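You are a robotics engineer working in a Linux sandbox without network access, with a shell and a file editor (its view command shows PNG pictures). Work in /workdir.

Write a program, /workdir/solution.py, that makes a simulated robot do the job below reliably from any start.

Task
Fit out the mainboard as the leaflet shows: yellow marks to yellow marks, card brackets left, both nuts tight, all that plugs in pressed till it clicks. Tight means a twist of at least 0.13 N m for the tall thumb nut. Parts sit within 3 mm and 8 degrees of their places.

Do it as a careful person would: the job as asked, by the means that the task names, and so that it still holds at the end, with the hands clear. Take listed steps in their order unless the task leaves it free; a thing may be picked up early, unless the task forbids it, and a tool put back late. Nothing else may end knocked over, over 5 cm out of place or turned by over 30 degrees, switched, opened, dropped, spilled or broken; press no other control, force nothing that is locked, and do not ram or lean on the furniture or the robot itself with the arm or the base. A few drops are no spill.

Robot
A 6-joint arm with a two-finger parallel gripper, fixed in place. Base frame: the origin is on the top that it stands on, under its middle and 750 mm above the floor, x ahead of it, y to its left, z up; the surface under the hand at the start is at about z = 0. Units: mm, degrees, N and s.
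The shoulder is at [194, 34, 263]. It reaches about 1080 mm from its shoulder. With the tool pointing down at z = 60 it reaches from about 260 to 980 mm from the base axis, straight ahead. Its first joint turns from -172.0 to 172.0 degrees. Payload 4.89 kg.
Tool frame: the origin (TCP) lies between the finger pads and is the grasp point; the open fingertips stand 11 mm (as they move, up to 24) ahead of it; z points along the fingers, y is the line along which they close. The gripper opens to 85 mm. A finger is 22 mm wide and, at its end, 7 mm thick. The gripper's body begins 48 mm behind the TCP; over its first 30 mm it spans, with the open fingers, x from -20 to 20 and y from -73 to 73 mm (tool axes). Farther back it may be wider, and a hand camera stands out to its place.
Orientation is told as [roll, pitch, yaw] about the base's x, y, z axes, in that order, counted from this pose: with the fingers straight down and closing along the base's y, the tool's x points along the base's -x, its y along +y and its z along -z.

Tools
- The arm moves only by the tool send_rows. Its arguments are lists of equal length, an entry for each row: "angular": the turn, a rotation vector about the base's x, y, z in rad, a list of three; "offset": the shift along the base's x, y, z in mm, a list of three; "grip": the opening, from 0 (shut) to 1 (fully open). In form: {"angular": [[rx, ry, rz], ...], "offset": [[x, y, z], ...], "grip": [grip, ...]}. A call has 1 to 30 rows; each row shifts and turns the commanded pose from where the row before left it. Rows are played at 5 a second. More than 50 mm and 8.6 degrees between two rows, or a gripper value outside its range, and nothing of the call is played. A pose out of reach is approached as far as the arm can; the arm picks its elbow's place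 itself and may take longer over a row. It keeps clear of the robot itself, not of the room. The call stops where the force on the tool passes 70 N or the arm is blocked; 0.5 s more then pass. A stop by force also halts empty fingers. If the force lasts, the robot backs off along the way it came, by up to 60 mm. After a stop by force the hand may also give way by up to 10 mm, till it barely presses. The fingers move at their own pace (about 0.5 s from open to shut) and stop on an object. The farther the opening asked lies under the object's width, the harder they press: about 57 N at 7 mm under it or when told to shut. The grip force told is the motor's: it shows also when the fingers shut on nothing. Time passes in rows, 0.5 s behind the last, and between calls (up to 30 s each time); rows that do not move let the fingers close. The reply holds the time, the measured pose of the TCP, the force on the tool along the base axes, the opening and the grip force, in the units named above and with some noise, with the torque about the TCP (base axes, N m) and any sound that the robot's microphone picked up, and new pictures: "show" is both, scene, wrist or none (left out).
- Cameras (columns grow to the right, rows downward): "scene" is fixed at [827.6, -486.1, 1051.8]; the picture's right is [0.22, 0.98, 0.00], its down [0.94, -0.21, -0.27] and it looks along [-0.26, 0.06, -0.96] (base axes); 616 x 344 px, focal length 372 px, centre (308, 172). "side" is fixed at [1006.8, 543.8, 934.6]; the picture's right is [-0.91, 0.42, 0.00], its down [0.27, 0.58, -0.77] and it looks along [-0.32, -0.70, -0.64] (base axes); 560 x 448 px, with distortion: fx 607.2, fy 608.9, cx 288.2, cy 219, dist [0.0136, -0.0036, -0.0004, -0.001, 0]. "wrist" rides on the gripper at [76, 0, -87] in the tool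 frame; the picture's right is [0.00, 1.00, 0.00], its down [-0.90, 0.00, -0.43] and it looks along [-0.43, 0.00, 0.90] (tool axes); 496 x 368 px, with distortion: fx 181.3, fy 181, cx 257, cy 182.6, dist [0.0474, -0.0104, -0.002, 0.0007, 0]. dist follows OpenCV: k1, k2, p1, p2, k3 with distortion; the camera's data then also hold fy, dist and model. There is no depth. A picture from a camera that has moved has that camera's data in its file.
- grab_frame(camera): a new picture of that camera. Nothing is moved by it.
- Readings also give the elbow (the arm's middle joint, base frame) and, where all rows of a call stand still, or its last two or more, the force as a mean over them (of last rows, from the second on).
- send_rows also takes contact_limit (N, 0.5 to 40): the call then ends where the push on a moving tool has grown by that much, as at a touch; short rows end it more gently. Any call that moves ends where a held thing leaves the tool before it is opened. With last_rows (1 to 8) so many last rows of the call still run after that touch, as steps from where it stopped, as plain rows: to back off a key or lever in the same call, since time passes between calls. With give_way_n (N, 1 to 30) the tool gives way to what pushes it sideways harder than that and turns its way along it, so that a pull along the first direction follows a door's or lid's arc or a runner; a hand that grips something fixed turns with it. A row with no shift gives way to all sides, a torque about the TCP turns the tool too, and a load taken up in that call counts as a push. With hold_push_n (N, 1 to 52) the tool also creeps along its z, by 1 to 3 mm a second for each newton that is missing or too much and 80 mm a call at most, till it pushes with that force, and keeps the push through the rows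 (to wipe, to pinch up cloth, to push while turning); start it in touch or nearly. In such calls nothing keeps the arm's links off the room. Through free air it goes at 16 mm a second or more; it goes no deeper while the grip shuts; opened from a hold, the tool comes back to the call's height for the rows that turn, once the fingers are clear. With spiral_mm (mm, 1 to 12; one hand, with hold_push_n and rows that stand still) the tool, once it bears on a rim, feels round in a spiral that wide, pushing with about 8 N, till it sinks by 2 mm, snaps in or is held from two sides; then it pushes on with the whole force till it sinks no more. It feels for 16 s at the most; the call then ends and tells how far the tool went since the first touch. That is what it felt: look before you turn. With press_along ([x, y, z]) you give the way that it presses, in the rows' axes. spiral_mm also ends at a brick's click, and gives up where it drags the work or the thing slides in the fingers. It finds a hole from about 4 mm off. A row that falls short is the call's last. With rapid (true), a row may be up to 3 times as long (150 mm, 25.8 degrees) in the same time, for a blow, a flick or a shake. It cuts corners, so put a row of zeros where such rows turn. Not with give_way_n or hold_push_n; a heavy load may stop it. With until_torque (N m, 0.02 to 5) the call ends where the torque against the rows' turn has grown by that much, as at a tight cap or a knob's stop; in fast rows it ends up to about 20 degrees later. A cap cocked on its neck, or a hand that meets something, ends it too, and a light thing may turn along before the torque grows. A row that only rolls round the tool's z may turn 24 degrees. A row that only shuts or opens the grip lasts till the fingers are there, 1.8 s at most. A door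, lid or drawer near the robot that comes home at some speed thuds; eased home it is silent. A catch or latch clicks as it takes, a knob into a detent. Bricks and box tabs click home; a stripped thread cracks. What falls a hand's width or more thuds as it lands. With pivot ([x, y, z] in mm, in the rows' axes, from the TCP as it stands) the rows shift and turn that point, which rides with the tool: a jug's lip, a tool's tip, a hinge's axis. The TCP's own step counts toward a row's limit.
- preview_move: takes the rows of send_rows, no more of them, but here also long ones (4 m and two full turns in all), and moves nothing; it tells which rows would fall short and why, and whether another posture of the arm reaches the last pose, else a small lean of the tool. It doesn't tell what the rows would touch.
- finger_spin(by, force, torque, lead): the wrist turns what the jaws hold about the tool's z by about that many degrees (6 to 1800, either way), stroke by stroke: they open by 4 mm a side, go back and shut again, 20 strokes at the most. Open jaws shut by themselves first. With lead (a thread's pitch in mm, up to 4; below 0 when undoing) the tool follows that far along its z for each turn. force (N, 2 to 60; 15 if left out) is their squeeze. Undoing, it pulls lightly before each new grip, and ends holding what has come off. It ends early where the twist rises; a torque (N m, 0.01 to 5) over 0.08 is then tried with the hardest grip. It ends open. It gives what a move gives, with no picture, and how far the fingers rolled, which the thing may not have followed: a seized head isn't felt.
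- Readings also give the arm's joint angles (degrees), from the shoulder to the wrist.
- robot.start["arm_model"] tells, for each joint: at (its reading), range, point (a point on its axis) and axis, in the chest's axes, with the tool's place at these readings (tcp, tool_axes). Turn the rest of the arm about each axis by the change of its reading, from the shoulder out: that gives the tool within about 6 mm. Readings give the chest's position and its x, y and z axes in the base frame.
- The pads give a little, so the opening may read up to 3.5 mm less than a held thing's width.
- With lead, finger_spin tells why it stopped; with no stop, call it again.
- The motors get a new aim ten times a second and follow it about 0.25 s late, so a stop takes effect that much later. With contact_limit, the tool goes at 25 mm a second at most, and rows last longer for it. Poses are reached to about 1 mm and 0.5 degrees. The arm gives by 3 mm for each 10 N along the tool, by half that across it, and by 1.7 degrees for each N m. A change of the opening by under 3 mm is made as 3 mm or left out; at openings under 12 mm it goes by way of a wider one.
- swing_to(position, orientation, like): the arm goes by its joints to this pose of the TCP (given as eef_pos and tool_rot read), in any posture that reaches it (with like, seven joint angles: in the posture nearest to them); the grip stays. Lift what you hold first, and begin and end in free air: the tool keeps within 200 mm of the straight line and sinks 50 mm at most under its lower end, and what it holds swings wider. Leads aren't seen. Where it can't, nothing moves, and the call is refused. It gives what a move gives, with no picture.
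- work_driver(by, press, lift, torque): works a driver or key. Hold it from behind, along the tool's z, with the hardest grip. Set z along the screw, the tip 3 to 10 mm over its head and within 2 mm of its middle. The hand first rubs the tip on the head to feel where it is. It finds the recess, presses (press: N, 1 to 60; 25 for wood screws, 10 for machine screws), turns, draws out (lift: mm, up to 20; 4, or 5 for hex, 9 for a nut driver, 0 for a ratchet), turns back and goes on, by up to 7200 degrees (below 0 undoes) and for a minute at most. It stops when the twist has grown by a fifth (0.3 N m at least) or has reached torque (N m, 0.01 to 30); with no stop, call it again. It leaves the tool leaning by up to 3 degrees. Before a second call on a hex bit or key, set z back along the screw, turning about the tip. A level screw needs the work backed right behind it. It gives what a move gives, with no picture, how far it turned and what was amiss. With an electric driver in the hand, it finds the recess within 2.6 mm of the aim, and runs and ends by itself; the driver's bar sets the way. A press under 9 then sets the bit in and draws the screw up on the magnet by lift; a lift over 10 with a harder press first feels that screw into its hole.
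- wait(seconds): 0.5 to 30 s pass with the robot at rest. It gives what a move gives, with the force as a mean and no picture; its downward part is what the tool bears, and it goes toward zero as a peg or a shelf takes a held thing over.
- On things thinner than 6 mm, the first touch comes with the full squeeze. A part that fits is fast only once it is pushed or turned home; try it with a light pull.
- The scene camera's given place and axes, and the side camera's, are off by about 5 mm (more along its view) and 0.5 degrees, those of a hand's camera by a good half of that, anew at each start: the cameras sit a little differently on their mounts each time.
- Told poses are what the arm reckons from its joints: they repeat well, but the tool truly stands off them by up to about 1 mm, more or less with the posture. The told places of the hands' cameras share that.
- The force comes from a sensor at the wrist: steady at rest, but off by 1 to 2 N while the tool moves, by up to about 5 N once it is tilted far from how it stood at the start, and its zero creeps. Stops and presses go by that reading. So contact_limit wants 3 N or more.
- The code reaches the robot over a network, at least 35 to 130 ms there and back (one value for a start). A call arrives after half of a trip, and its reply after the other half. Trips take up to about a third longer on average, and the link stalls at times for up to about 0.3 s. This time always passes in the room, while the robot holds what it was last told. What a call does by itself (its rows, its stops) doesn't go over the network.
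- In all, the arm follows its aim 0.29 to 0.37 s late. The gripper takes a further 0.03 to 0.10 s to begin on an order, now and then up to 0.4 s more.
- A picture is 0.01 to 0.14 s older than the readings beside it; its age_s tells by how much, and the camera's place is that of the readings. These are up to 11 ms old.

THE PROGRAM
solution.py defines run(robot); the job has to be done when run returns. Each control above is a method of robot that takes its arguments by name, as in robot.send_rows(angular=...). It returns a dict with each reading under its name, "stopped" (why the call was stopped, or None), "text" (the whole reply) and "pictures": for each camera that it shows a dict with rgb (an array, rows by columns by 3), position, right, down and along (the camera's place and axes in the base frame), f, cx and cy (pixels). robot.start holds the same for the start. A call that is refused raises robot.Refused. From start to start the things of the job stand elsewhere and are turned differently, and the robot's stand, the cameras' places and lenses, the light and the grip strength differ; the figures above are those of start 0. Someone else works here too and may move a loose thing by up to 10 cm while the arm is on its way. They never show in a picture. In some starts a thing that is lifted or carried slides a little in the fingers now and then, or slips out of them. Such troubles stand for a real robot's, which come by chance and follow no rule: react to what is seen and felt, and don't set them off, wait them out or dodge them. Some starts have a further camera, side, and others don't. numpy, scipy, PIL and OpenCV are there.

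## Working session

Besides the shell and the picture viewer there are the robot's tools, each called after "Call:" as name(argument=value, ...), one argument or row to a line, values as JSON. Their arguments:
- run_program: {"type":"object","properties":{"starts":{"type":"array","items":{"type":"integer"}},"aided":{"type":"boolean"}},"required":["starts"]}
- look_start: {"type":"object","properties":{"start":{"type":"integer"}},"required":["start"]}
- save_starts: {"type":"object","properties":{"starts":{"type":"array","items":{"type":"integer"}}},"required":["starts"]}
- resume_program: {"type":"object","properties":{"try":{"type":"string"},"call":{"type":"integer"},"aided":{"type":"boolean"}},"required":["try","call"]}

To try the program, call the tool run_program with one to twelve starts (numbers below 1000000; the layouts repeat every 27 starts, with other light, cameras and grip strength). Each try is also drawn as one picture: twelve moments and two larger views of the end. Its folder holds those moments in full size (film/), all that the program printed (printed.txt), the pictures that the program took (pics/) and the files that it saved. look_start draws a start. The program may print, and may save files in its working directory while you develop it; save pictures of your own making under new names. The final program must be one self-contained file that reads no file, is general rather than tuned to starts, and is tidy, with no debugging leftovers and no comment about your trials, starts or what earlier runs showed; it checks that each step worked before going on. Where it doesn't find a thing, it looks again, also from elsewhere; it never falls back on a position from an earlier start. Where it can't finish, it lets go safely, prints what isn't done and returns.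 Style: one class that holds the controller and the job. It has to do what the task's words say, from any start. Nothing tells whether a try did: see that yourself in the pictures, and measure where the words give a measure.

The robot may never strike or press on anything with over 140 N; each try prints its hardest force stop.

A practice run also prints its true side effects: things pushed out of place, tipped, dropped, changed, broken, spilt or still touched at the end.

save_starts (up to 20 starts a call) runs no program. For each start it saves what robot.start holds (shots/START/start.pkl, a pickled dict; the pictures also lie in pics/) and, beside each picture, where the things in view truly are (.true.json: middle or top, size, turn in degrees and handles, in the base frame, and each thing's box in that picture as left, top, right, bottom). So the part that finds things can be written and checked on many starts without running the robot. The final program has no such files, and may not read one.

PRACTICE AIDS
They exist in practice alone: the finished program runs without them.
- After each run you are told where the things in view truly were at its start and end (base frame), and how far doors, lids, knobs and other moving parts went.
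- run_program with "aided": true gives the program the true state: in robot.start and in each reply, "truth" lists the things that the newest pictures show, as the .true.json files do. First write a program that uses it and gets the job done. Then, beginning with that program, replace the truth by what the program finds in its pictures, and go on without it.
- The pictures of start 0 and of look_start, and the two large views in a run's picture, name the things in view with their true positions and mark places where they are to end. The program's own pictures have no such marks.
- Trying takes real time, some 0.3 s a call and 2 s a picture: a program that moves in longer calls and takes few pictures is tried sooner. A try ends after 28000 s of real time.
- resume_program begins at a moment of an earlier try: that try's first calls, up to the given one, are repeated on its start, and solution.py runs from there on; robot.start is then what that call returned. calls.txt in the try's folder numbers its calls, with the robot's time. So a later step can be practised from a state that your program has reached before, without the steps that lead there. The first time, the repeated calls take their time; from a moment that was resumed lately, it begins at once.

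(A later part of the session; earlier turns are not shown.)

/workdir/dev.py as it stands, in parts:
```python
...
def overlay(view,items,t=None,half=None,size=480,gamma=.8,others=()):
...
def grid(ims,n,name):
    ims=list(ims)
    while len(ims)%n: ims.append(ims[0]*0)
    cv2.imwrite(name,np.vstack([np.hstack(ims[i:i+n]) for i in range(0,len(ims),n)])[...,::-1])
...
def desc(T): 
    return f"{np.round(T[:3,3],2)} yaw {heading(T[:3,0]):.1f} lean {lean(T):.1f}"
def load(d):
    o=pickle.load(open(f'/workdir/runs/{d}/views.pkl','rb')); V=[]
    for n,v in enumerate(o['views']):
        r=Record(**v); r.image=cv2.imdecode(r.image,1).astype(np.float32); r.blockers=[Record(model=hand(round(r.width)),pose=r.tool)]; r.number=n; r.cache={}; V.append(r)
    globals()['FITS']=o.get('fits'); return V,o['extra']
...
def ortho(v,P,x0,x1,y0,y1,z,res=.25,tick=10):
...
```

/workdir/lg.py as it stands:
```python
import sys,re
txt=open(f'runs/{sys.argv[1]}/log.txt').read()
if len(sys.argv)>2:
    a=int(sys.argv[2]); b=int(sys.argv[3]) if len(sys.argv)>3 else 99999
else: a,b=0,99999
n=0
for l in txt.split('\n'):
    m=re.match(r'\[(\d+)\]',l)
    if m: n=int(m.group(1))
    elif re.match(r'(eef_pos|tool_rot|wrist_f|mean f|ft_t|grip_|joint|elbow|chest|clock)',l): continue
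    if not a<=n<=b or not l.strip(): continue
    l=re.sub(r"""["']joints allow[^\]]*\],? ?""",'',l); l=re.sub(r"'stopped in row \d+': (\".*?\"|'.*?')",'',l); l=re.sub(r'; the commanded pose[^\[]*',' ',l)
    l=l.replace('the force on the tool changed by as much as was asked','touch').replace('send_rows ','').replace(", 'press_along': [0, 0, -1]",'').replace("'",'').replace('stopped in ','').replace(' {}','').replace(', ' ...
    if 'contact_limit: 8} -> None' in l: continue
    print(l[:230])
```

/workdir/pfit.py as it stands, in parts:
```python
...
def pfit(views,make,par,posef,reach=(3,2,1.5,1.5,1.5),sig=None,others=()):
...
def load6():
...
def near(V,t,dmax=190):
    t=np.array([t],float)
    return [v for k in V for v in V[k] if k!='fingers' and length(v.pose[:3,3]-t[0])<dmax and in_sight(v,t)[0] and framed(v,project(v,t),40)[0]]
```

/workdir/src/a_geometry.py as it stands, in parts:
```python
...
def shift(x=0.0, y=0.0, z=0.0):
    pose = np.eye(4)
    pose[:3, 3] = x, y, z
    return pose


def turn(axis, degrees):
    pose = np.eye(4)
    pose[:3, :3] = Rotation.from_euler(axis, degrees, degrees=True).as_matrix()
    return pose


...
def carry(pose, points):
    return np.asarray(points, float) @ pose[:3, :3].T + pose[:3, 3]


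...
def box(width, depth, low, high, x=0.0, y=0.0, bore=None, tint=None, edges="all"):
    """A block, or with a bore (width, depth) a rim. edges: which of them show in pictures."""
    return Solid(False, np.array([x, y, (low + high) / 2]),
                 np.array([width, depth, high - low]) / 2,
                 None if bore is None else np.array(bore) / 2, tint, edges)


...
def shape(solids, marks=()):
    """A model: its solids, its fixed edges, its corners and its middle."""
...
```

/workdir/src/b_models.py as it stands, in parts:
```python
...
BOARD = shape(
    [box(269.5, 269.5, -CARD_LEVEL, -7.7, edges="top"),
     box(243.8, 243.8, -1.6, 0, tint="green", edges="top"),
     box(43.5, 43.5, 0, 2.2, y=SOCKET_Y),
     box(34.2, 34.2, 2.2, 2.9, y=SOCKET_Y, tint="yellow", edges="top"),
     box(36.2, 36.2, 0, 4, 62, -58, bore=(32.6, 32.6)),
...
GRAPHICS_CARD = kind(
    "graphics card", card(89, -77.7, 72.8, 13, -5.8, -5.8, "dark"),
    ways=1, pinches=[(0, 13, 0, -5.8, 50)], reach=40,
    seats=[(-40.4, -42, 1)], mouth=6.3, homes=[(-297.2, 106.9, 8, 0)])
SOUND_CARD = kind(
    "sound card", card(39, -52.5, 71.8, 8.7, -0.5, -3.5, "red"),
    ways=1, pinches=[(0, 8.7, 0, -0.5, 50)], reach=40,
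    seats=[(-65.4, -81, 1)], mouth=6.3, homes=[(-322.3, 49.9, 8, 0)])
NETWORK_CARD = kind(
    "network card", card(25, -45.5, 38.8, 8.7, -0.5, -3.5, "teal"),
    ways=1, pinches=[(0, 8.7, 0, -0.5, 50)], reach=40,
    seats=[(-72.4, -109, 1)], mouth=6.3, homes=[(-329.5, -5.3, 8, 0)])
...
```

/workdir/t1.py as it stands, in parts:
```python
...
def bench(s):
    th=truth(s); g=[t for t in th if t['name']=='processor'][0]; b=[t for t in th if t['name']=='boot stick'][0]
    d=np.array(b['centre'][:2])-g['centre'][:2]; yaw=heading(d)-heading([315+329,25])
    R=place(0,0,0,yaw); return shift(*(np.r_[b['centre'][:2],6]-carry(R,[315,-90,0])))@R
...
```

View /workdir/v/a.png

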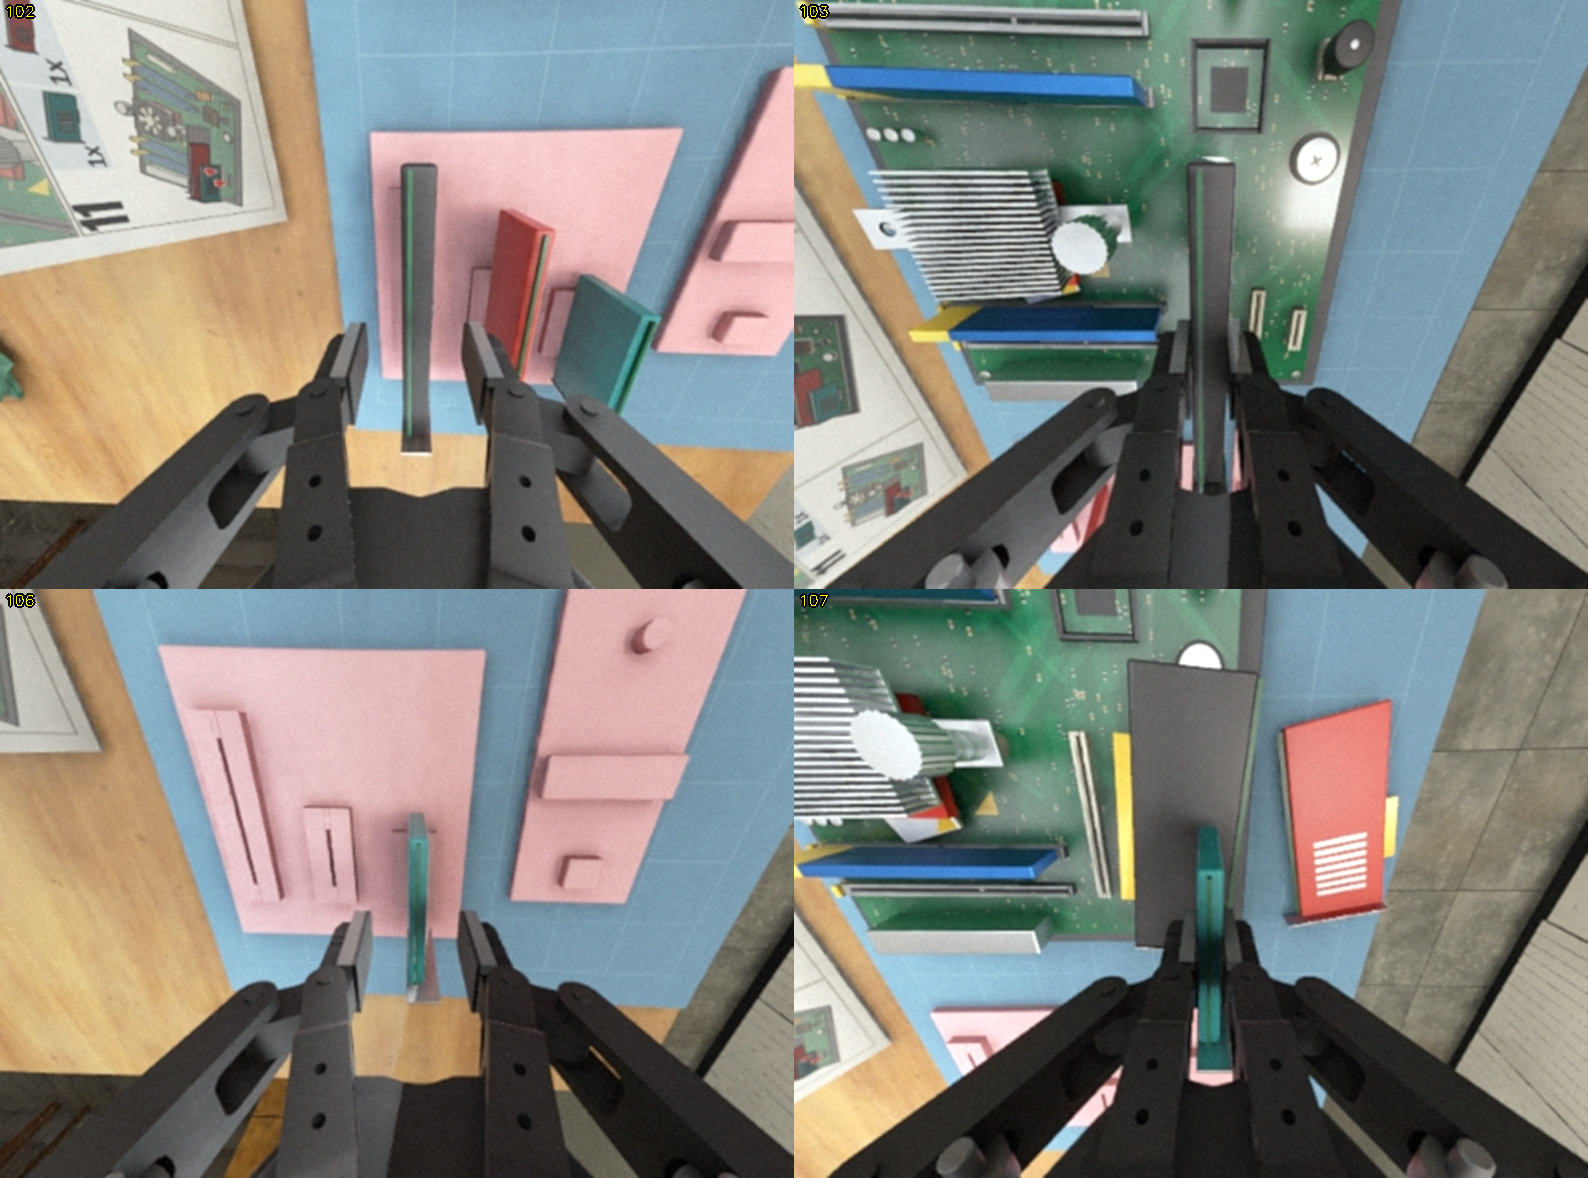

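```bash
cd /workdir && cat t1.py pfit.py && python - <<'E'
import json
t=json.load(open('shots/0/pics/000_scene.true.json')) if __import__('os').path.exists('shots/0/pics/000_scene.true.json') else None
import glob
print(glob.glob('shots/0/*')+glob.glob('shots/0/pics/*'))
for x in (t if isinstance(t,list) else t.get('things',t)): print(x)
E
```

```text
from dev import *
import json
def truth(s):
    T={}
    for c in('scene','side','wrist'):
        try: th=json.load(open(f'shots/{s}/pics/000_{c}.true.json'))['things']
        except Exception: continue
        for t in th: T[(t['name'],tuple(t['centre']))]=t
    return list(T.values())
def bench(s):
    th=truth(s); g=[t for t in th if t['name']=='processor'][0]; b=[t for t in th if t['name']=='boot stick'][0]
    d=np.array(b['centre'][:2])-g['centre'][:2]; yaw=heading(d)-heading([315+329,25])
    R=place(0,0,0,yaw); return shift(*(np.r_[b['centre'][:2],6]-carry(R,[315,-90,0])))@R
if __name__=='__main__':
  for s in range(27):
    B=bench(s); Bi=inverse(B); o=f"{s:2d} {B[0,3]:.0f},{B[1,3]:.0f},{heading(B[:3,0]):.1f} |"
    for t in truth(s):
        if t['name'] in('spacer','beeper','power switch','heat sink','mainboard'):
            p=carry(Bi,t['centre']); o+=f" {t['name'][:2]}({p[0]:.0f},{p[1]:.0f},{p[2]:.0f},t{t['tilt']}"+(f",y{t['yaw']:.0f})" if t['name'][0] in 'hm' else ')')
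    print(o)
"fit model parameters and pose over many views"
from dev import *
def pfit(views,make,par,posef,reach=(3,2,1.5,1.5,1.5),sig=None,others=()):
    "par: dict name->value; make(par)->model; posef(par)->pose"
    names=list(par); x0=np.array([par[n] for n in names],float); x=x0.copy(); sig=np.array([(sig or {}).get(n,2.) for n in names])
    P=lambda x:Record(**dict(zip(names,x)))
    for span in reach:
        J=[];O=[];S=[];W=[]
        m=make(P(x));T=posef(P(x)); pert=[(make(P(x+1e-3*e)),posef(P(x+1e-3*e))) for e in np.eye(len(x))]
        for v in views:
            eye=carry(inverse(T),v.pose[:3,3]); E=edges_from(m,eye)
            ok=~hidden(m.solids,E[:,:3],eye)&in_sight(v,carry(T,E[:,:3]),others)
            if ok.sum()<3: continue
            pts,px,n,sh=drawn(v,E[ok],T); j=[]
            for m2,T2 in pert:
                E2=edges_from(m2,carry(inverse(T2),v.pose[:3,3]))
                j.append(((project(v,carry(T2,E2[ok,:3]))-px)*n).sum(1)/1e-3 if len(E2)==len(E) else np.zeros(len(px)))
            o,s=steps_across(v,px,n,span+1); J.append(np.array(j).T);O.append(o);S.append(s);W.append(sh)
        J,O,S,W=map(np.concatenate,(J,O,S,W)); st=np.zeros(len(x))
        for w in np.geomspace(span*.6,.45,7):
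            votes=S*np.exp(-.5*((O-(J@st)[:,None])/w)**2); tot=votes.sum(1); aim=(votes*O).sum(1)/np.maximum(tot,1e-9); ww=W*tot/(tot+.25)/(12*w*w)
            H=J.T@(J*ww[:,None])+np.diag(1/sig**2); st=np.linalg.solve(H,J.T@(ww*aim)+(x0-x)/sig**2)
        x+=st
    sd=np.sqrt(np.diag(np.linalg.inv(H))); f=(S*np.exp(-.5*((O-(J@st)[:,None])/.7)**2)).max(1)
    print(f'score {f@W/W.sum():.2f} ',' '.join(f'{n}={a:.2f}'+(f'(±{s:.1f})' if s>.25 else '') for n,a,s in zip(names,x,sd)))
    return make(P(x)),posef(P(x))
def load6():
    import d6
    hand=shape([box(23,14,-40,12,y=s*49) for s in(1,-1)]+[box(40,150,-100,-28)])
    V={}
    for k,ps in d6.V.items():
        V[k]=[]
        for p in ps:
            v=mkview(p); c=np.eye(4); c[:3,:3]=np.array([[0,1,0],[-.9028,0,-.43],[-.43,0,.9028]]).T; c[:3,3]=(76.2,0,-85.8)
            v.blockers=[(hand,v.pose@inverse(c))]; V[k].append(v)
    return V
def near(V,t,dmax=190):
    t=np.array([t],float)
    return [v for k in V for v in V[k] if k!='fingers' and length(v.pose[:3,3]-t[0])<dmax and in_sight(v,t)[0] and framed(v,project(v,t),40)[0]]
['shots/0/start.pkl', 'shots/0/pics', 'shots/0/pics/000_wrist.true.json', 'shots/0/pics/000_scene.png', 'shots/0/pics/000_side.true.json', 'shots/0/pics/000_wrist.json', 'shots/0/pics/000_scene.json', 'shots/0/pics/000_scene.true.json', 'shots/0/pics/000_wrist.png', 'shots/0/pics/000_side.json', 'shots/0/pics/000_side.png']
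{'name': 'mainboard', 'centre': [497.0, -402.0, 28.0], 'size': [270.0, 270.0, 44.0], 'yaw': 90.0, 'tilt': 0, 'foot_top_z': [6.0, 50.0], 'box': [258, 103, 368, 207]}
{'name': 'processor', 'centre': [610.0, -732.0, 26.0], 'size': [38.0, 38.0, 4.0], 'yaw': 180.0, 'tilt': 0, 'foot_top_z': [24.0, 29.0], 'box': [197, 206, 212, 222]}
{'name': 'socket frame', 'centre': [611.0, -673.0, 27.0], 'size': [56.0, 56.0, 7.0], 'yaw': 90.0, 'tilt': 0, 'foot_top_z': [24.0, 31.0], 'box': [214, 197, 237, 221]}
{'name': 'heat sink', 'centre': [701.0, -481.0, 22.0], 'size': [56.0, 124.0, 32.0], 'yaw': -161.0, 'tilt': 0, 'foot_top_z': [6.0, 38.0], 'box': [279, 212, 320, 241]}
{'name': 'spacer', 'centre': [584.0, -240.0, 13.0], 'size': [14.0, 14.0, 13.0], 'yaw': -38.0, 'tilt': 0, 'foot_top_z': [6.0, 19.0]}
{'name': 'spacer', 'centre': [723.0, -226.0, 13.0], 'size': [14.0, 14.0, 13.0], 'yaw': -156.0, 'tilt': 0, 'foot_top_z': [6.0, 19.0]}
{'name': 'memory stick', 'centre': [454.0, -159.0, 32.0], 'size': [7.0, 133.0, 36.0], 'yaw': 90.0, 'tilt': 0, 'foot_top_z': [14.0, 50.0], 'box': [382, 97, 398, 142]}
{'name': 'memory stick', 'centre': [454.0, -121.0, 32.0], 'size': [7.0, 133.0, 36.0], 'yaw': 90.0, 'tilt': 0, 'foot_top_z': [14.0, 50.0], 'box': [394, 95, 410, 140]}
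{'name': 'memory stick', 'centre': [454.0, -83.0, 32.0], 'size': [7.0, 133.0, 36.0], 'yaw': 90.0, 'tilt': 0, 'foot_top_z': [14.0, 50.0], 'box': [406, 93, 423, 137]}
{'name': 'memory stick', 'centre': [455.0, -45.0, 32.0], 'size': [7.0, 133.0, 36.0], 'yaw': 90.0, 'tilt': 0, 'foot_top_z': [14.0, 50.0], 'box': [418, 90, 436, 135]}
{'name': 'graphics card', 'centre': [395.0, -702.0, 52.0], 'size': [152.0, 18.0, 76.0], 'yaw': 90.0, 'tilt': 1, 'foot_top_z': [14.0, 90.0], 'box': [170, 126, 230, 148]}
{'name': 'sound card', 'centre': [451.0, -715.0, 52.0], 'size': [126.0, 18.0, 76.0], 'yaw': 90.0, 'tilt': 3, 'foot_top_z': [13.0, 90.0], 'box': [173, 146, 224, 166]}
{'name': 'network card', 'centre': [506.0, -735.0, 52.0], 'size': [87.0, 18.0, 76.0], 'yaw': 90.0, 'tilt': 3, 'foot_top_z': [13.0, 90.0], 'box': [175, 168, 213, 184]}
{'name': 'beeper', 'centre': [435.0, 14.0, 14.0], 'size': [15.0, 15.0, 21.0], 'yaw': 97.0, 'tilt': 91, 'foot_top_z': [5.0, 22.0], 'box': [437, 102, 443, 109]}
{'name': 'power switch', 'centre': [514.0, 26.0, 13.0], 'size': [16.0, 14.0, 22.0], 'yaw': -70.0, 'tilt': 90, 'foot_top_z': [6.0, 20.0], 'box': [448, 124, 457, 133]}
{'name': 'boot stick', 'centre': [589.0, -87.0, 36.0], 'size': [18.0, 9.0, 44.0], 'yaw': 90.0, 'tilt': 0, 'foot_top_z': [14.0, 58.0], 'box': [422, 153, 432, 161]}
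```

```bash
cd /workdir && ls runs runs/010_start0 runs/010_start0/* | head -80; python lg.py 010_start0 560 660
```

```text
runs/010_start0/calls.txt
runs/010_start0/film.png
runs/010_start0/log.txt
runs/010_start0/printed.txt
runs/010_start0/solution.py
runs/010_start0/views.pkl

runs:
002_start1
004_start0
005_start6
006_start6
007_start6
008_start1
008_start10
008_start3
009_start0
009_start12
009_start13
009_start14
009_start17
009_start20
009_start25
009_start31
009_start34
009_start5
010_start0
010_start6

runs/010_start0:
calls.txt
film
film.png
log.txt
pics
printed.txt
solution.py
states
views.pkl

runs/010_start0/film:
00_0s.png
01_38s.png
02_80s.png
03_145s.png
04_213s.png
05_305s.png
06_389s.png
07_597s.png
08_820s.png
09_1011s.png
10_1186s.png
11_1350s.png

runs/010_start0/pics:
000_scene.json
000_scene.png
000_side.json
000_side.png
000_wrist.json
000_wrist.png
004_wrist.json
004_wrist.png
011_wrist.json
011_wrist.png
013_wrist.json
013_wrist.png
016_wrist.json
016_wrist.png
019_wrist.json
019_wrist.png
022_wrist.json
022_wrist.png
024_wrist.json
024_wrist.png
027_wrist.json
027_wrist.png
029_wrist.json
029_wrist.png
032_wrist.json
[563] > mount_part tilt 0 w 14.7
[565]   fit 102 beeper v [101] score 0.39 seen 117  [-0.01,0.44,-0.09,-0.57,0.04,0.02] lean 0.6
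[565]   fit 103 board v [101] score 0.66 seen 1538  [0.09,0.22,-0.06,0.04,-0.01,-0.08] lean 0.0
[570] {contact_limit: 5} -> row 6: touch [602.3,-332.2,61.3] F [1.6,-0.1,-0.5] T [-0.12,0.23,0.02] w 14.7 45.8
[570]    contact True height 4.95 [-0.11,-0.11,4.95,-0.12,0.2,-0.27]
[570] 
[571] {hold_push_n: 12,spiral_mm: 3} -> row 5: it sank and bears again,or is held from two sides [601.5,-332.3,60.9] F [1.6,0.9,0.4] T [-0.06,0.23,-0.01] w 14.7 45.1 {mean force: [0.37,0.85,7.36],the tool went since the first touc
[571]    spiral height 4.55 [-0.91,-0.21,4.55,-0.04,-0.9,-0.28] clock: 1176.4
the tool went since the first touch: [-0.6,0.0,0.0]
row 5: it sank and bears again,or is held from two sides 
[572] {hold_push_n: 10} -> None [601.5,-332.4,60.9] F [-0.7,2.8,9.5] T [-0.01,0.28,-0.01] w 14.7 45.9 {mean force: [-0.84,2.86,9.55],}
[572]    push 10 height 4.55 [-0.91,-0.31,4.55,0.07,-0.99,-0.28]
[573] {hold_push_n: 20} -> None [601.5,-332.5,60.8] F [-3.2,4.9,18.9] T [0.03,0.33,-0.03] w 14.7 45.8 {mean force: [-3.16,4.85,18.61],}
[573]    push 20 height 4.45 [-0.91,-0.41,4.45,0.06,-0.89,-0.38]
[574] {hold_push_n: 35} -> None [601.5,-332.9,59.6] F [-7.2,7.9,33.4] T [0.09,0.42,0.01] w 14.7 45.4 {mean force: [-6.83,7.8,32.33],}
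[574]    push 35 height 3.25 [-0.91,-0.81,3.25,-0.03,-1.0,-0.28]
[575] {hold_push_n: 50} -> None [602.5,-334.3,46.9] F [-7.6,5.6,50.4] T [-0.04,0.94,0.02] w 14.4 34.3 {mean force: [-6.88,4.91,41.22],}
[575]    push 50 height -9.45 [0.09,-2.21,-9.45,-0.57,-0.44,-0.27]
[578] STATE 578 2312s
[578] ===== graphics card
[578] > pick graphics card at [-301.1  100.8   45.7] lean 3 tilt 3 area 506
[580]   search 104 graphics card v [102] score 0.59 seen 236 merit 0.60 e0.33 c0.57 [0.59,-1.26,0.05,-0.15,0.07,-0.33] lean 2.8
[590] > mount_part tilt 0 w 14.7
[592]   fit 105 graphics card v [103] score 0.50 seen 183  [-0.08,0.02,0.03,-0.41,-0.05,-0.1] lean 0.5
[592]   fit 106 board v [103] score 0.62 seen 2034  [0.58,-0.2,0.14,0.01,0.0,-0.04] lean 0.0
[597] {contact_limit: 5} -> row 3: touch [545.9,-444.4,99.3] F [1.5,0.4,0.8] T [-0.15,0.17,-0.01] w 14.7 45.9
[597]    contact True height 11.4 [0.04,-0.49,11.4,-0.02,-0.35,-0.14]
[597] 
[598] {hold_push_n: 12,spiral_mm: 3} -> row 5: it sank and bears again,or is held from two sides [549.5,-443.3,91.3] F [1.2,0.2,-1.2] T [-0.09,0.19,-0.02] w 14.7 46.8 {mean force: [1.1,0.81,5.69],the tool went since the first touc
[598]    spiral height 3.4 [3.64,0.61,3.4,0.19,0.44,-1.23] clock: 1227.7
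the tool went since the first touch: [3.0,1.1,-7.7]
row 5: it sank and bears again,or is held from two sides 
[599] {hold_push_n: 10} -> None [550.0,-443.7,91.2] F [1.2,4.5,8.8] T [-0.2,0.15,0.01] w 14.7 45.6 {mean force: [1.21,2.88,6.93],}
[599]    push 10 height 3.3 [4.14,0.21,3.3,-0.31,0.35,-1.23]
[600] {hold_push_n: 20} -> None [550.3,-444.3,90.7] F [0.2,2.9,15.5] T [-0.64,0.32,-0.08] w 14.7 45.7 {mean force: [-0.2,4.59,16.95],}
[600]    push 20 height 2.8 [4.44,-0.39,2.8,-0.21,0.55,-1.23]
[601] {hold_push_n: 35} -> None [551.3,-444.5,90.7] F [-2.8,6.9,35.6] T [0.41,0.63,0.01] w 14.7 46.3 {mean force: [-2.12,6.38,31.65],}
[601]    push 35 height 2.8 [5.44,-0.59,2.8,-0.31,0.75,-1.23]
[602] {hold_push_n: 50} -> None [551.6,-444.8,90.6] F [-2.6,10.5,48.7] T [-0.07,0.7,-0.02] w 15.2 46.3 {mean force: [-2.66,9.9,46.83],}
[602]    push 50 height 2.7 [5.74,-0.89,2.7,-0.41,0.75,-1.23]
[605] STATE 605 2484s
[605] ===== sound card
[605] > pick sound card at [-313.6   44.5   45.3] lean 2 tilt 2 area 506
[607]   search 107 sound card v [104] score 0.71 seen 390 merit 0.67 e0.34 c0.57 [0.8,-0.95,0.03,0.15,-0.27,-0.01] lean 2.0
[617] > mount_part tilt 0 w 8.8
[619]   fit 108 sound card v [105] score 0.70 seen 289  [0.58,0.36,0.14,0.9,0.45,-0.03] lean 0.9
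[619]   fit 109 board v [105] score 0.57 seen 1726  [0.7,-0.52,-0.16,0.02,0.02,0.02] lean 0.0
[624] {contact_limit: 5} -> row 5: touch [578.5,-470.1,93.6] F [1.7,-0.6,0.4] T [-0.12,0.15,-0.01] w 8.8 30.7
[624]    contact True height 6.11 [-0.19,-0.94,6.11,-0.32,0.04,0.17]
[624] 
[625] {hold_push_n: 12,spiral_mm: 3} -> None [578.7,-471.9,93.5] F [4.6,2.0,6.3] T [-0.17,0.13,0.01] w 8.8 31.1 {mean force: [1.09,0.69,6.68],the tool went since the first touch: [0.9,-2.6,0.0]}
[625]    spiral height 6.01 [0.01,-2.74,6.01,0.38,-0.17,-0.03] clock: 1290.5
the tool went since the first touch: [0.9,-2.6,0.0]
[626] {hold_push_n: 10} -> None [578.6,-472.2,93.4] F [3.3,3.0,8.8] T [-0.16,0.19,-0.02] w 8.8 30.4 {mean force: [3.37,3.34,8.9],}
[626]    push 10 height 5.91 [-0.09,-3.04,5.91,0.38,0.13,-0.03]
[627] {hold_push_n: 20} -> None [578.5,-472.3,93.3] F [2.5,5.0,20.4] T [-0.33,0.25,-0.03] w 8.8 31.1 {mean force: [1.53,4.37,18.2],}
[627]    push 20 height 5.81 [-0.19,-3.14,5.81,-0.12,0.04,-0.03]
[628] {hold_push_n: 35} -> None [579.0,-472.6,93.0] F [0.5,6.9,33.5] T [-0.06,0.33,-0.04] w 8.8 30.8 {mean force: [-0.37,7.45,32.55],}
[628]    push 35 height 5.51 [0.31,-3.44,5.51,0.08,0.03,-0.03]
[629] {hold_push_n: 50} -> None [579.2,-474.6,79.7] F [-2.0,2.9,39.3] T [-0.1,0.37,-0.02] w 8.8 32.1 {mean force: [-1.88,6.13,40.53],}
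[629]    push 50 height -7.79 [0.51,-5.44,-7.79,-0.12,0.04,-0.03]
[632] STATE 632 2679s
[632] ===== network card
[632] > pick network card at [-333.4  -10.5   45.5] lean 2 tilt 2 area 506
[634]   search 110 network card v [106] score 0.64 seen 442 merit 0.60 e0.27 c0.59 [1.31,-0.62,-0.05,0.06,-0.01,0.26] lean 2.3
[644] > mount_part tilt 0 w 8.8
[646]   fit 111 network card v [107] score 0.61 seen 277  [0.37,-0.26,0.13,0.61,0.56,-0.15] lean 0.8
[646]   fit 112 board v [107] score 0.55 seen 1500  [0.88,-0.66,-0.18,0.03,-0.03,-0.02] lean 0.0
[651] {contact_limit: 5} -> row 8: touch [607.4,-476.9,86.3] F [1.5,-0.4,0.5] T [-0.06,0.1,0.0] w 8.8 45.3
[651]    contact True height -1.05 [0.54,-0.78,-1.05,0.38,-0.32,0.0]
[651] 
[652] {hold_push_n: 10} -> None [607.1,-476.4,86.3] F [1.6,-0.2,10.0] T [-0.21,0.16,0.0] w 8.8 45.4 {mean force: [1.58,-0.16,9.29],}
[652]    push 10 height -1.05 [0.24,-0.28,-1.05,0.58,-0.02,0.0]
[653] {hold_push_n: 20} -> None [607.5,-476.7,86.2] F [-0.4,2.3,20.6] T [-0.24,0.27,-0.04] w 8.8 45.3 {mean force: [-0.98,2.31,18.69],}
[653]    push 20 height -1.15 [0.64,-0.58,-1.15,0.38,-0.02,0.0]
[654] {hold_push_n: 35} -> None [608.4,-477.6,86.1] F [-1.4,5.6,34.8] T [-0.26,0.33,-0.07] w 8.8 45.4 {mean force: [-2.28,5.81,33.0],}
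[654]    push 35 height -1.25 [1.54,-1.48,-1.25,0.08,-0.12,-0.1]
[655] {hold_push_n: 50} -> None [608.7,-478.2,86.1] F [-2.3,5.7,48.5] T [-0.09,0.33,-0.04] w 8.8 45.0 {mean force: [-3.05,6.61,47.53],}
[655]    push 50 height -1.25 [1.84,-2.08,-1.25,0.08,-0.32,0.0]
```

```bash
cd /workdir && cat > /tmp/a.py <<'E'
from dev import *
import dev
V,_=load('010_start0'); F=dev.FITS
v=V[106]
a=ortho(v,v.mat,-365,-230,-30,125,15.7,res=.2)
v=V[104]
b=ortho(v,v.mat,-365,-230,-30,125,15.7,res=.2)
grid([a,b],2,'v/a.png')
E
OMP_NUM_THREADS=1 python /tmp/a.py 2>&1 || (cd /workdir; PYTHONPATH=. python /tmp/a.py)
```

```text
(no output)
```

View /workdir/v/a.png

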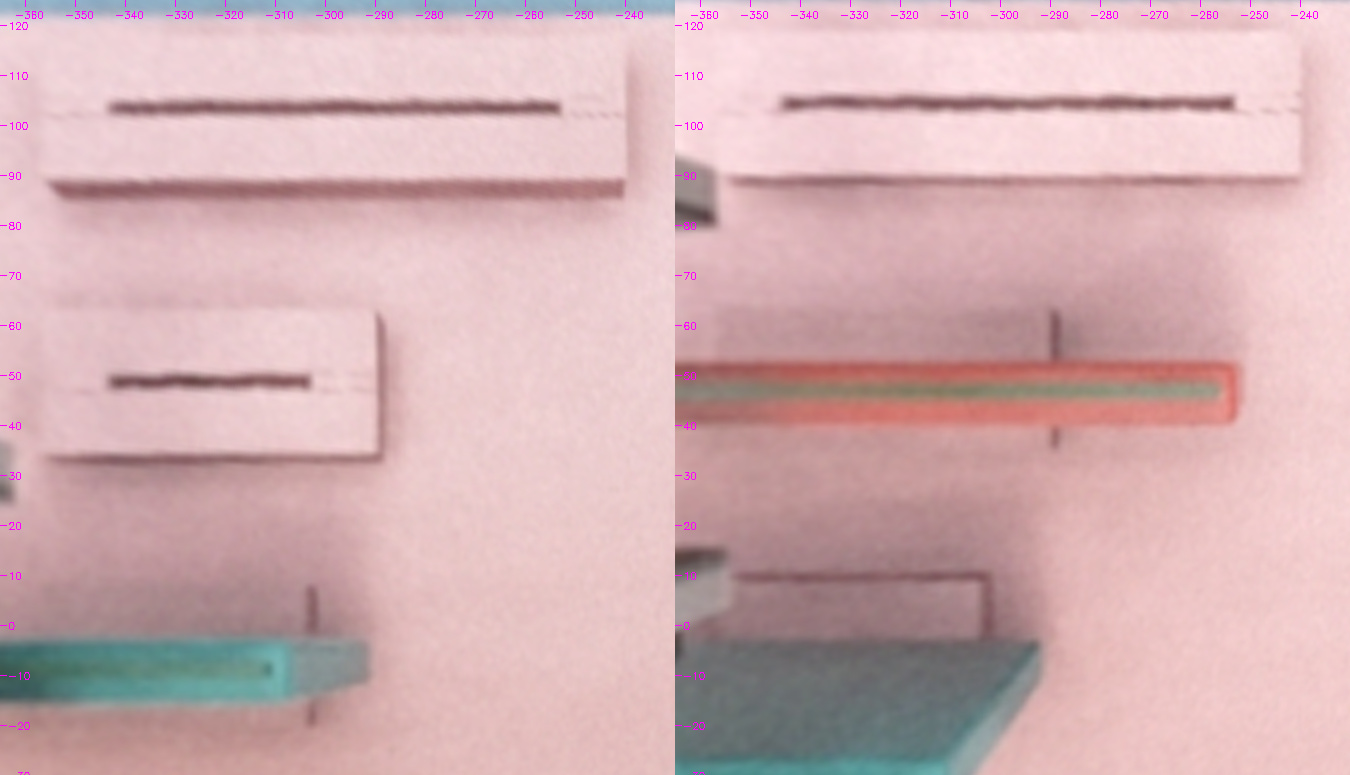

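```bash
cd /workdir && cat m3.py | head -30; cat > /tmp/a.py <<'E'
from dev import *
import dev
V,_=load('010_start0'); F=dev.FITS
v=V[107]
a=ortho(v,v.board,-135,50,-215,-30,-16.7+6,res=.2)
b=ortho(v,v.board,-135,50,-215,-30,10,res=.2)
grid([a,b],2,'v/a.png')
E
PYTHONPATH=. python /tmp/a.py
```

```text
from pfit import *
V=load6()
B0=place(546,-400,0,90)
def orth(v,T,x0,x1,y0,y1,z,res):
    X,Y=np.meshgrid(np.arange(x0,x1,res),np.arange(y1,y0,-res)); P=carry(T,np.stack([X,Y,X*0+z],-1))
    im=sample(v.image,project(v,P),cv2.INTER_CUBIC)
    uv=project(v,P); ok=framed(v,uv)&((uv[...,1]<208)|((np.abs(uv[...,0]-257)<58)&(uv[...,1]<280)))
    d=P-v.pose[:3,3]
    return im,ok,np.degrees(np.arctan2(np.hypot(d[...,0],d[...,1]),-d[...,2])),length(d)
def medo(vs,T,x0,x1,y0,y1,z,res,ml=45,md=260):
    S=[]
    for v in vs:
        im,ok,l,d=orth(v,T,x0,x1,y0,y1,z,res); im[~ok|(l>ml)|(d>md)]=np.nan; S.append(im)
    import warnings; warnings.simplefilter('ignore')
    return np.clip(np.nan_to_num(np.nanmedian(S,0)),0,255).astype(np.uint8)
def rule(im,x0,y1,res,st=10):
    im=im.copy()
    for a in range(-1000,1000,st):
        j=int(round((a-x0)/res)); i=int(round((y1-a)/res))
        if 0<=i<im.shape[0]: cv2.line(im,(0,i),(8,i),(255,255,0)); cv2.putText(im,str(a),(9,i+4),0,.4,(255,255,0))
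        if 0<=j<im.shape[1]: cv2.line(im,(j,0),(j,8),(255,255,0)); cv2.putText(im,str(a),(j-10,20),0,.4,(255,255,0))
    return im
if __name__=='__main__':
    print({k:len(v) for k,v in V.items()})
    im=medo(V['board']+V['boardhi'],B0,-140,140,-140,140,26,.2)
    cv2.imwrite('v/a.png',rule(im,-140,140,.2)[...,::-1])Traceback (most recent call last):
  File "/tmp/a.py", line 1, in <module>
    from dev import *
  File "/workdir/dev.py", line 3, in <module>
    exec(compile(''.join(open(f).read() for f in sorted(glob.glob('/workdir/src/*.py'))),'/workdir/solution.py','exec'))
    ~~~~^^^^^^^^^^^^^^^^^^^^^^^^^^^^^^^^^^^^^^^^^^^^^^^^^^^^^^^^^^^^^^^^^^^^^^^^^^^^^^^^^^^^^^^^^^^^^^^^^^^^^^^^^^^^^^^^
  File "/workdir/solution.py", line 12, in <module>
    import cv2
ModuleNotFoundError: No module named 'cv2'
```

```bash
cd /workdir && echo $PYTHONPATH; python /tmp/a.py
```

```text
(no output)
```

View /workdir/v/a.png

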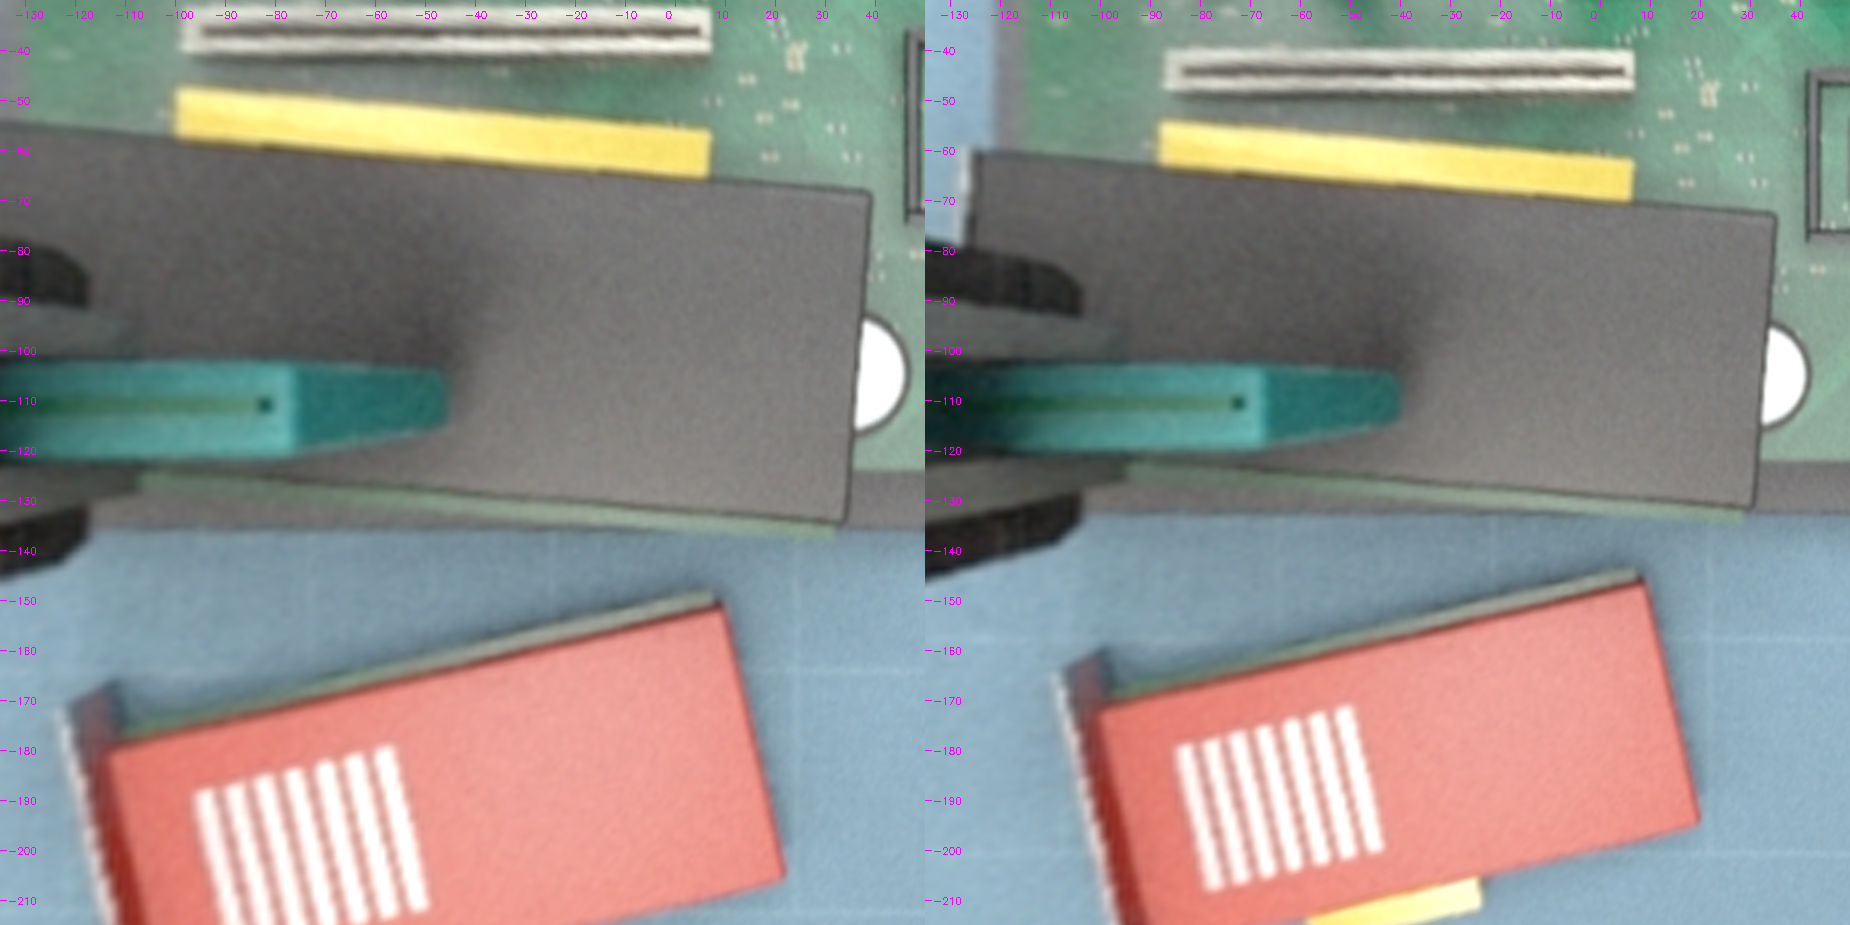

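```bash
cd /workdir && cat > /tmp/a.py <<'E'
from dev import *
import dev
V,_=load('010_start0'); F=dev.FITS
ims=[]
for vi,fi,bi,K in ((103,105,106,GRAPHICS_CARD),(105,108,109,SOUND_CARD)):
    v=V[vi]; t=carry(F[fi]['pose'],(40,0,20))
    ims+=[overlay(v,[],t,70,700),overlay(v,[(K.model,F[fi]['pose']),(BOARD,F[bi]['pose'])],t,70,700)]
grid(ims,2,'v/a.png')
E
python /tmp/a.py
```

```text
(no output)
```

View /workdir/v/a.png

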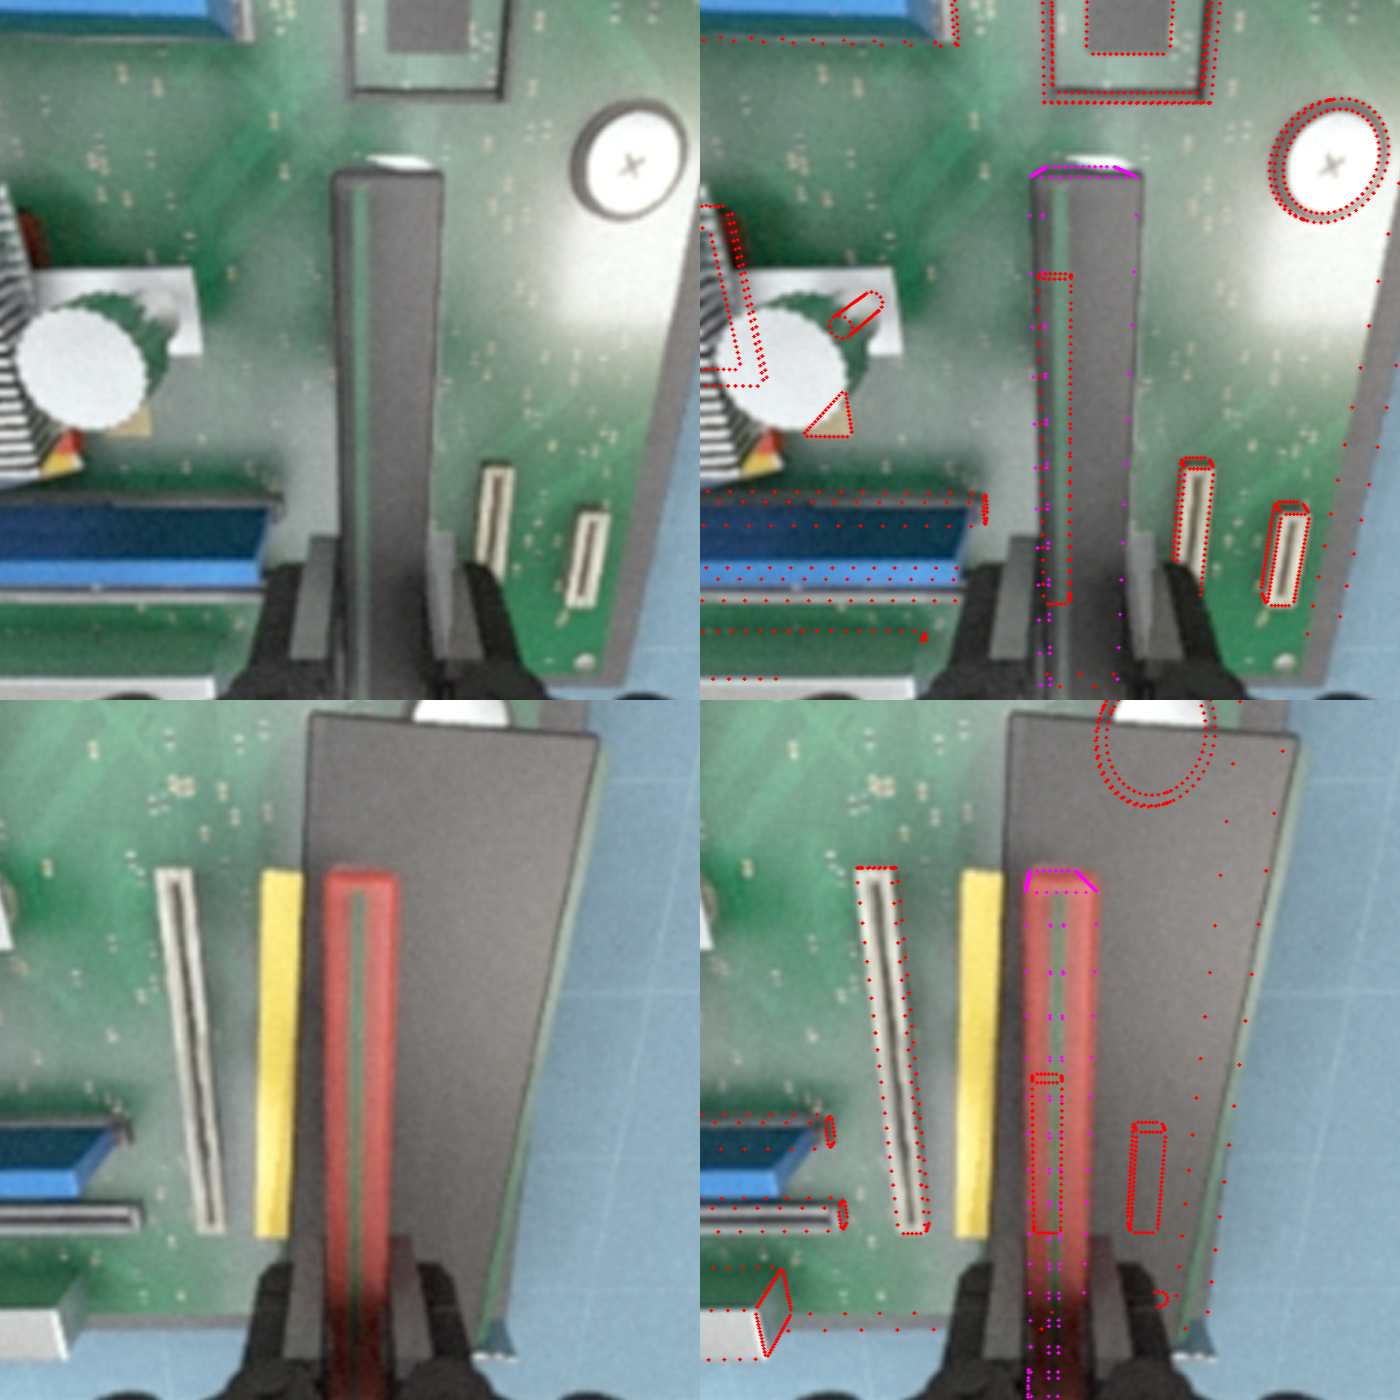

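```bash
cd /workdir && cat > /tmp/a.py <<'E'
from pfit import *
import dev
V=load6()
for k in V:
    for v in V[k]: v.blockers=[Record(model=m,pose=p) for m,p in v.blockers]
from t1 import bench
B=bench(6); print(desc(B))
R,_=load('010_start0'); F=dev.FITS
def mk(blade):
  def make(p):
    return shape([box(p.r-p.l,p.t,p.lo,p.hi,(p.l+p.r)/2,p.m), box(p.pr-p.l,1.6,p.hi,p.ph,(p.l+p.pr)/2), box(1,18,p.bl,p.bh,p.l-.7,p.by)])
  return make
ims=[]
for K,t,m,fi,vi in((GRAPHICS_CARD,15,-3.5,105,103),(SOUND_CARD,9,-.5,108,105),(NETWORK_CARD,9,-.5,111,107)):
    s=K.model.solids[1]; l=s.middle[0]-s.half[0]; r=s.middle[0]+s.half[0]
    H=B@K.homes[0]; vs=near(V,carry(H,(0,0,50)),230); print(K.name,len(vs))
    par=dict(x=0,y=0,rx=0,rz=0,ry=0,l=l,r=r,t=t,m=m,lo=8,hi=62.8,pr=r-2,ph=64.3,bl=8,bh=75.7,by=-3.5)
    M,P=pfit(vs,mk(0),par,lambda p:H@shift(p.x,p.y,0)@turn('xyz',(p.rx,p.ry,p.rz)),reach=(4,3,2,1.5,1.5,1.5),sig=dict(l=.01,ry=.5,t=.3))
    ims+=[overlay(v,[(M,P)],size=400) for v in vs[::max(len(vs)//4,1)][:4]]
grid(ims,4,'v/a.png')
E
OMP_NUM_THREADS=1 python /tmp/a.py
```

```text
[ 546. -400.    6.] yaw 90.0 lean 0.0
graphics card 6
score 0.72  x=0.27 y=0.96 rx=1.23 rz=-0.09 ry=-0.24 l=-77.70 r=71.90 t=14.62 m=-6.51 lo=7.94(±0.3) hi=63.02 pr=70.80(±2.0) ph=63.11 bl=8.31(±1.2) bh=76.05 by=-7.10
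sound card 6
score 0.51  x=-0.06 y=-2.98 rx=-1.49 rz=-0.04 ry=-0.08 l=-52.50 r=72.19 t=8.59 m=1.62 lo=7.69(±0.4) hi=62.93 pr=69.80(±2.0) ph=65.33 bl=7.59(±0.7) bh=75.33 by=-3.37
network card 8
score 0.68  x=0.37 y=2.46 rx=2.60 rz=0.00 ry=-0.36 l=-45.50 r=39.13 t=8.70 m=-3.29 lo=8.55(±0.3) hi=63.02 pr=36.99(±0.4) ph=65.81 bl=8.72(±0.8) bh=75.99 by=-6.74
```

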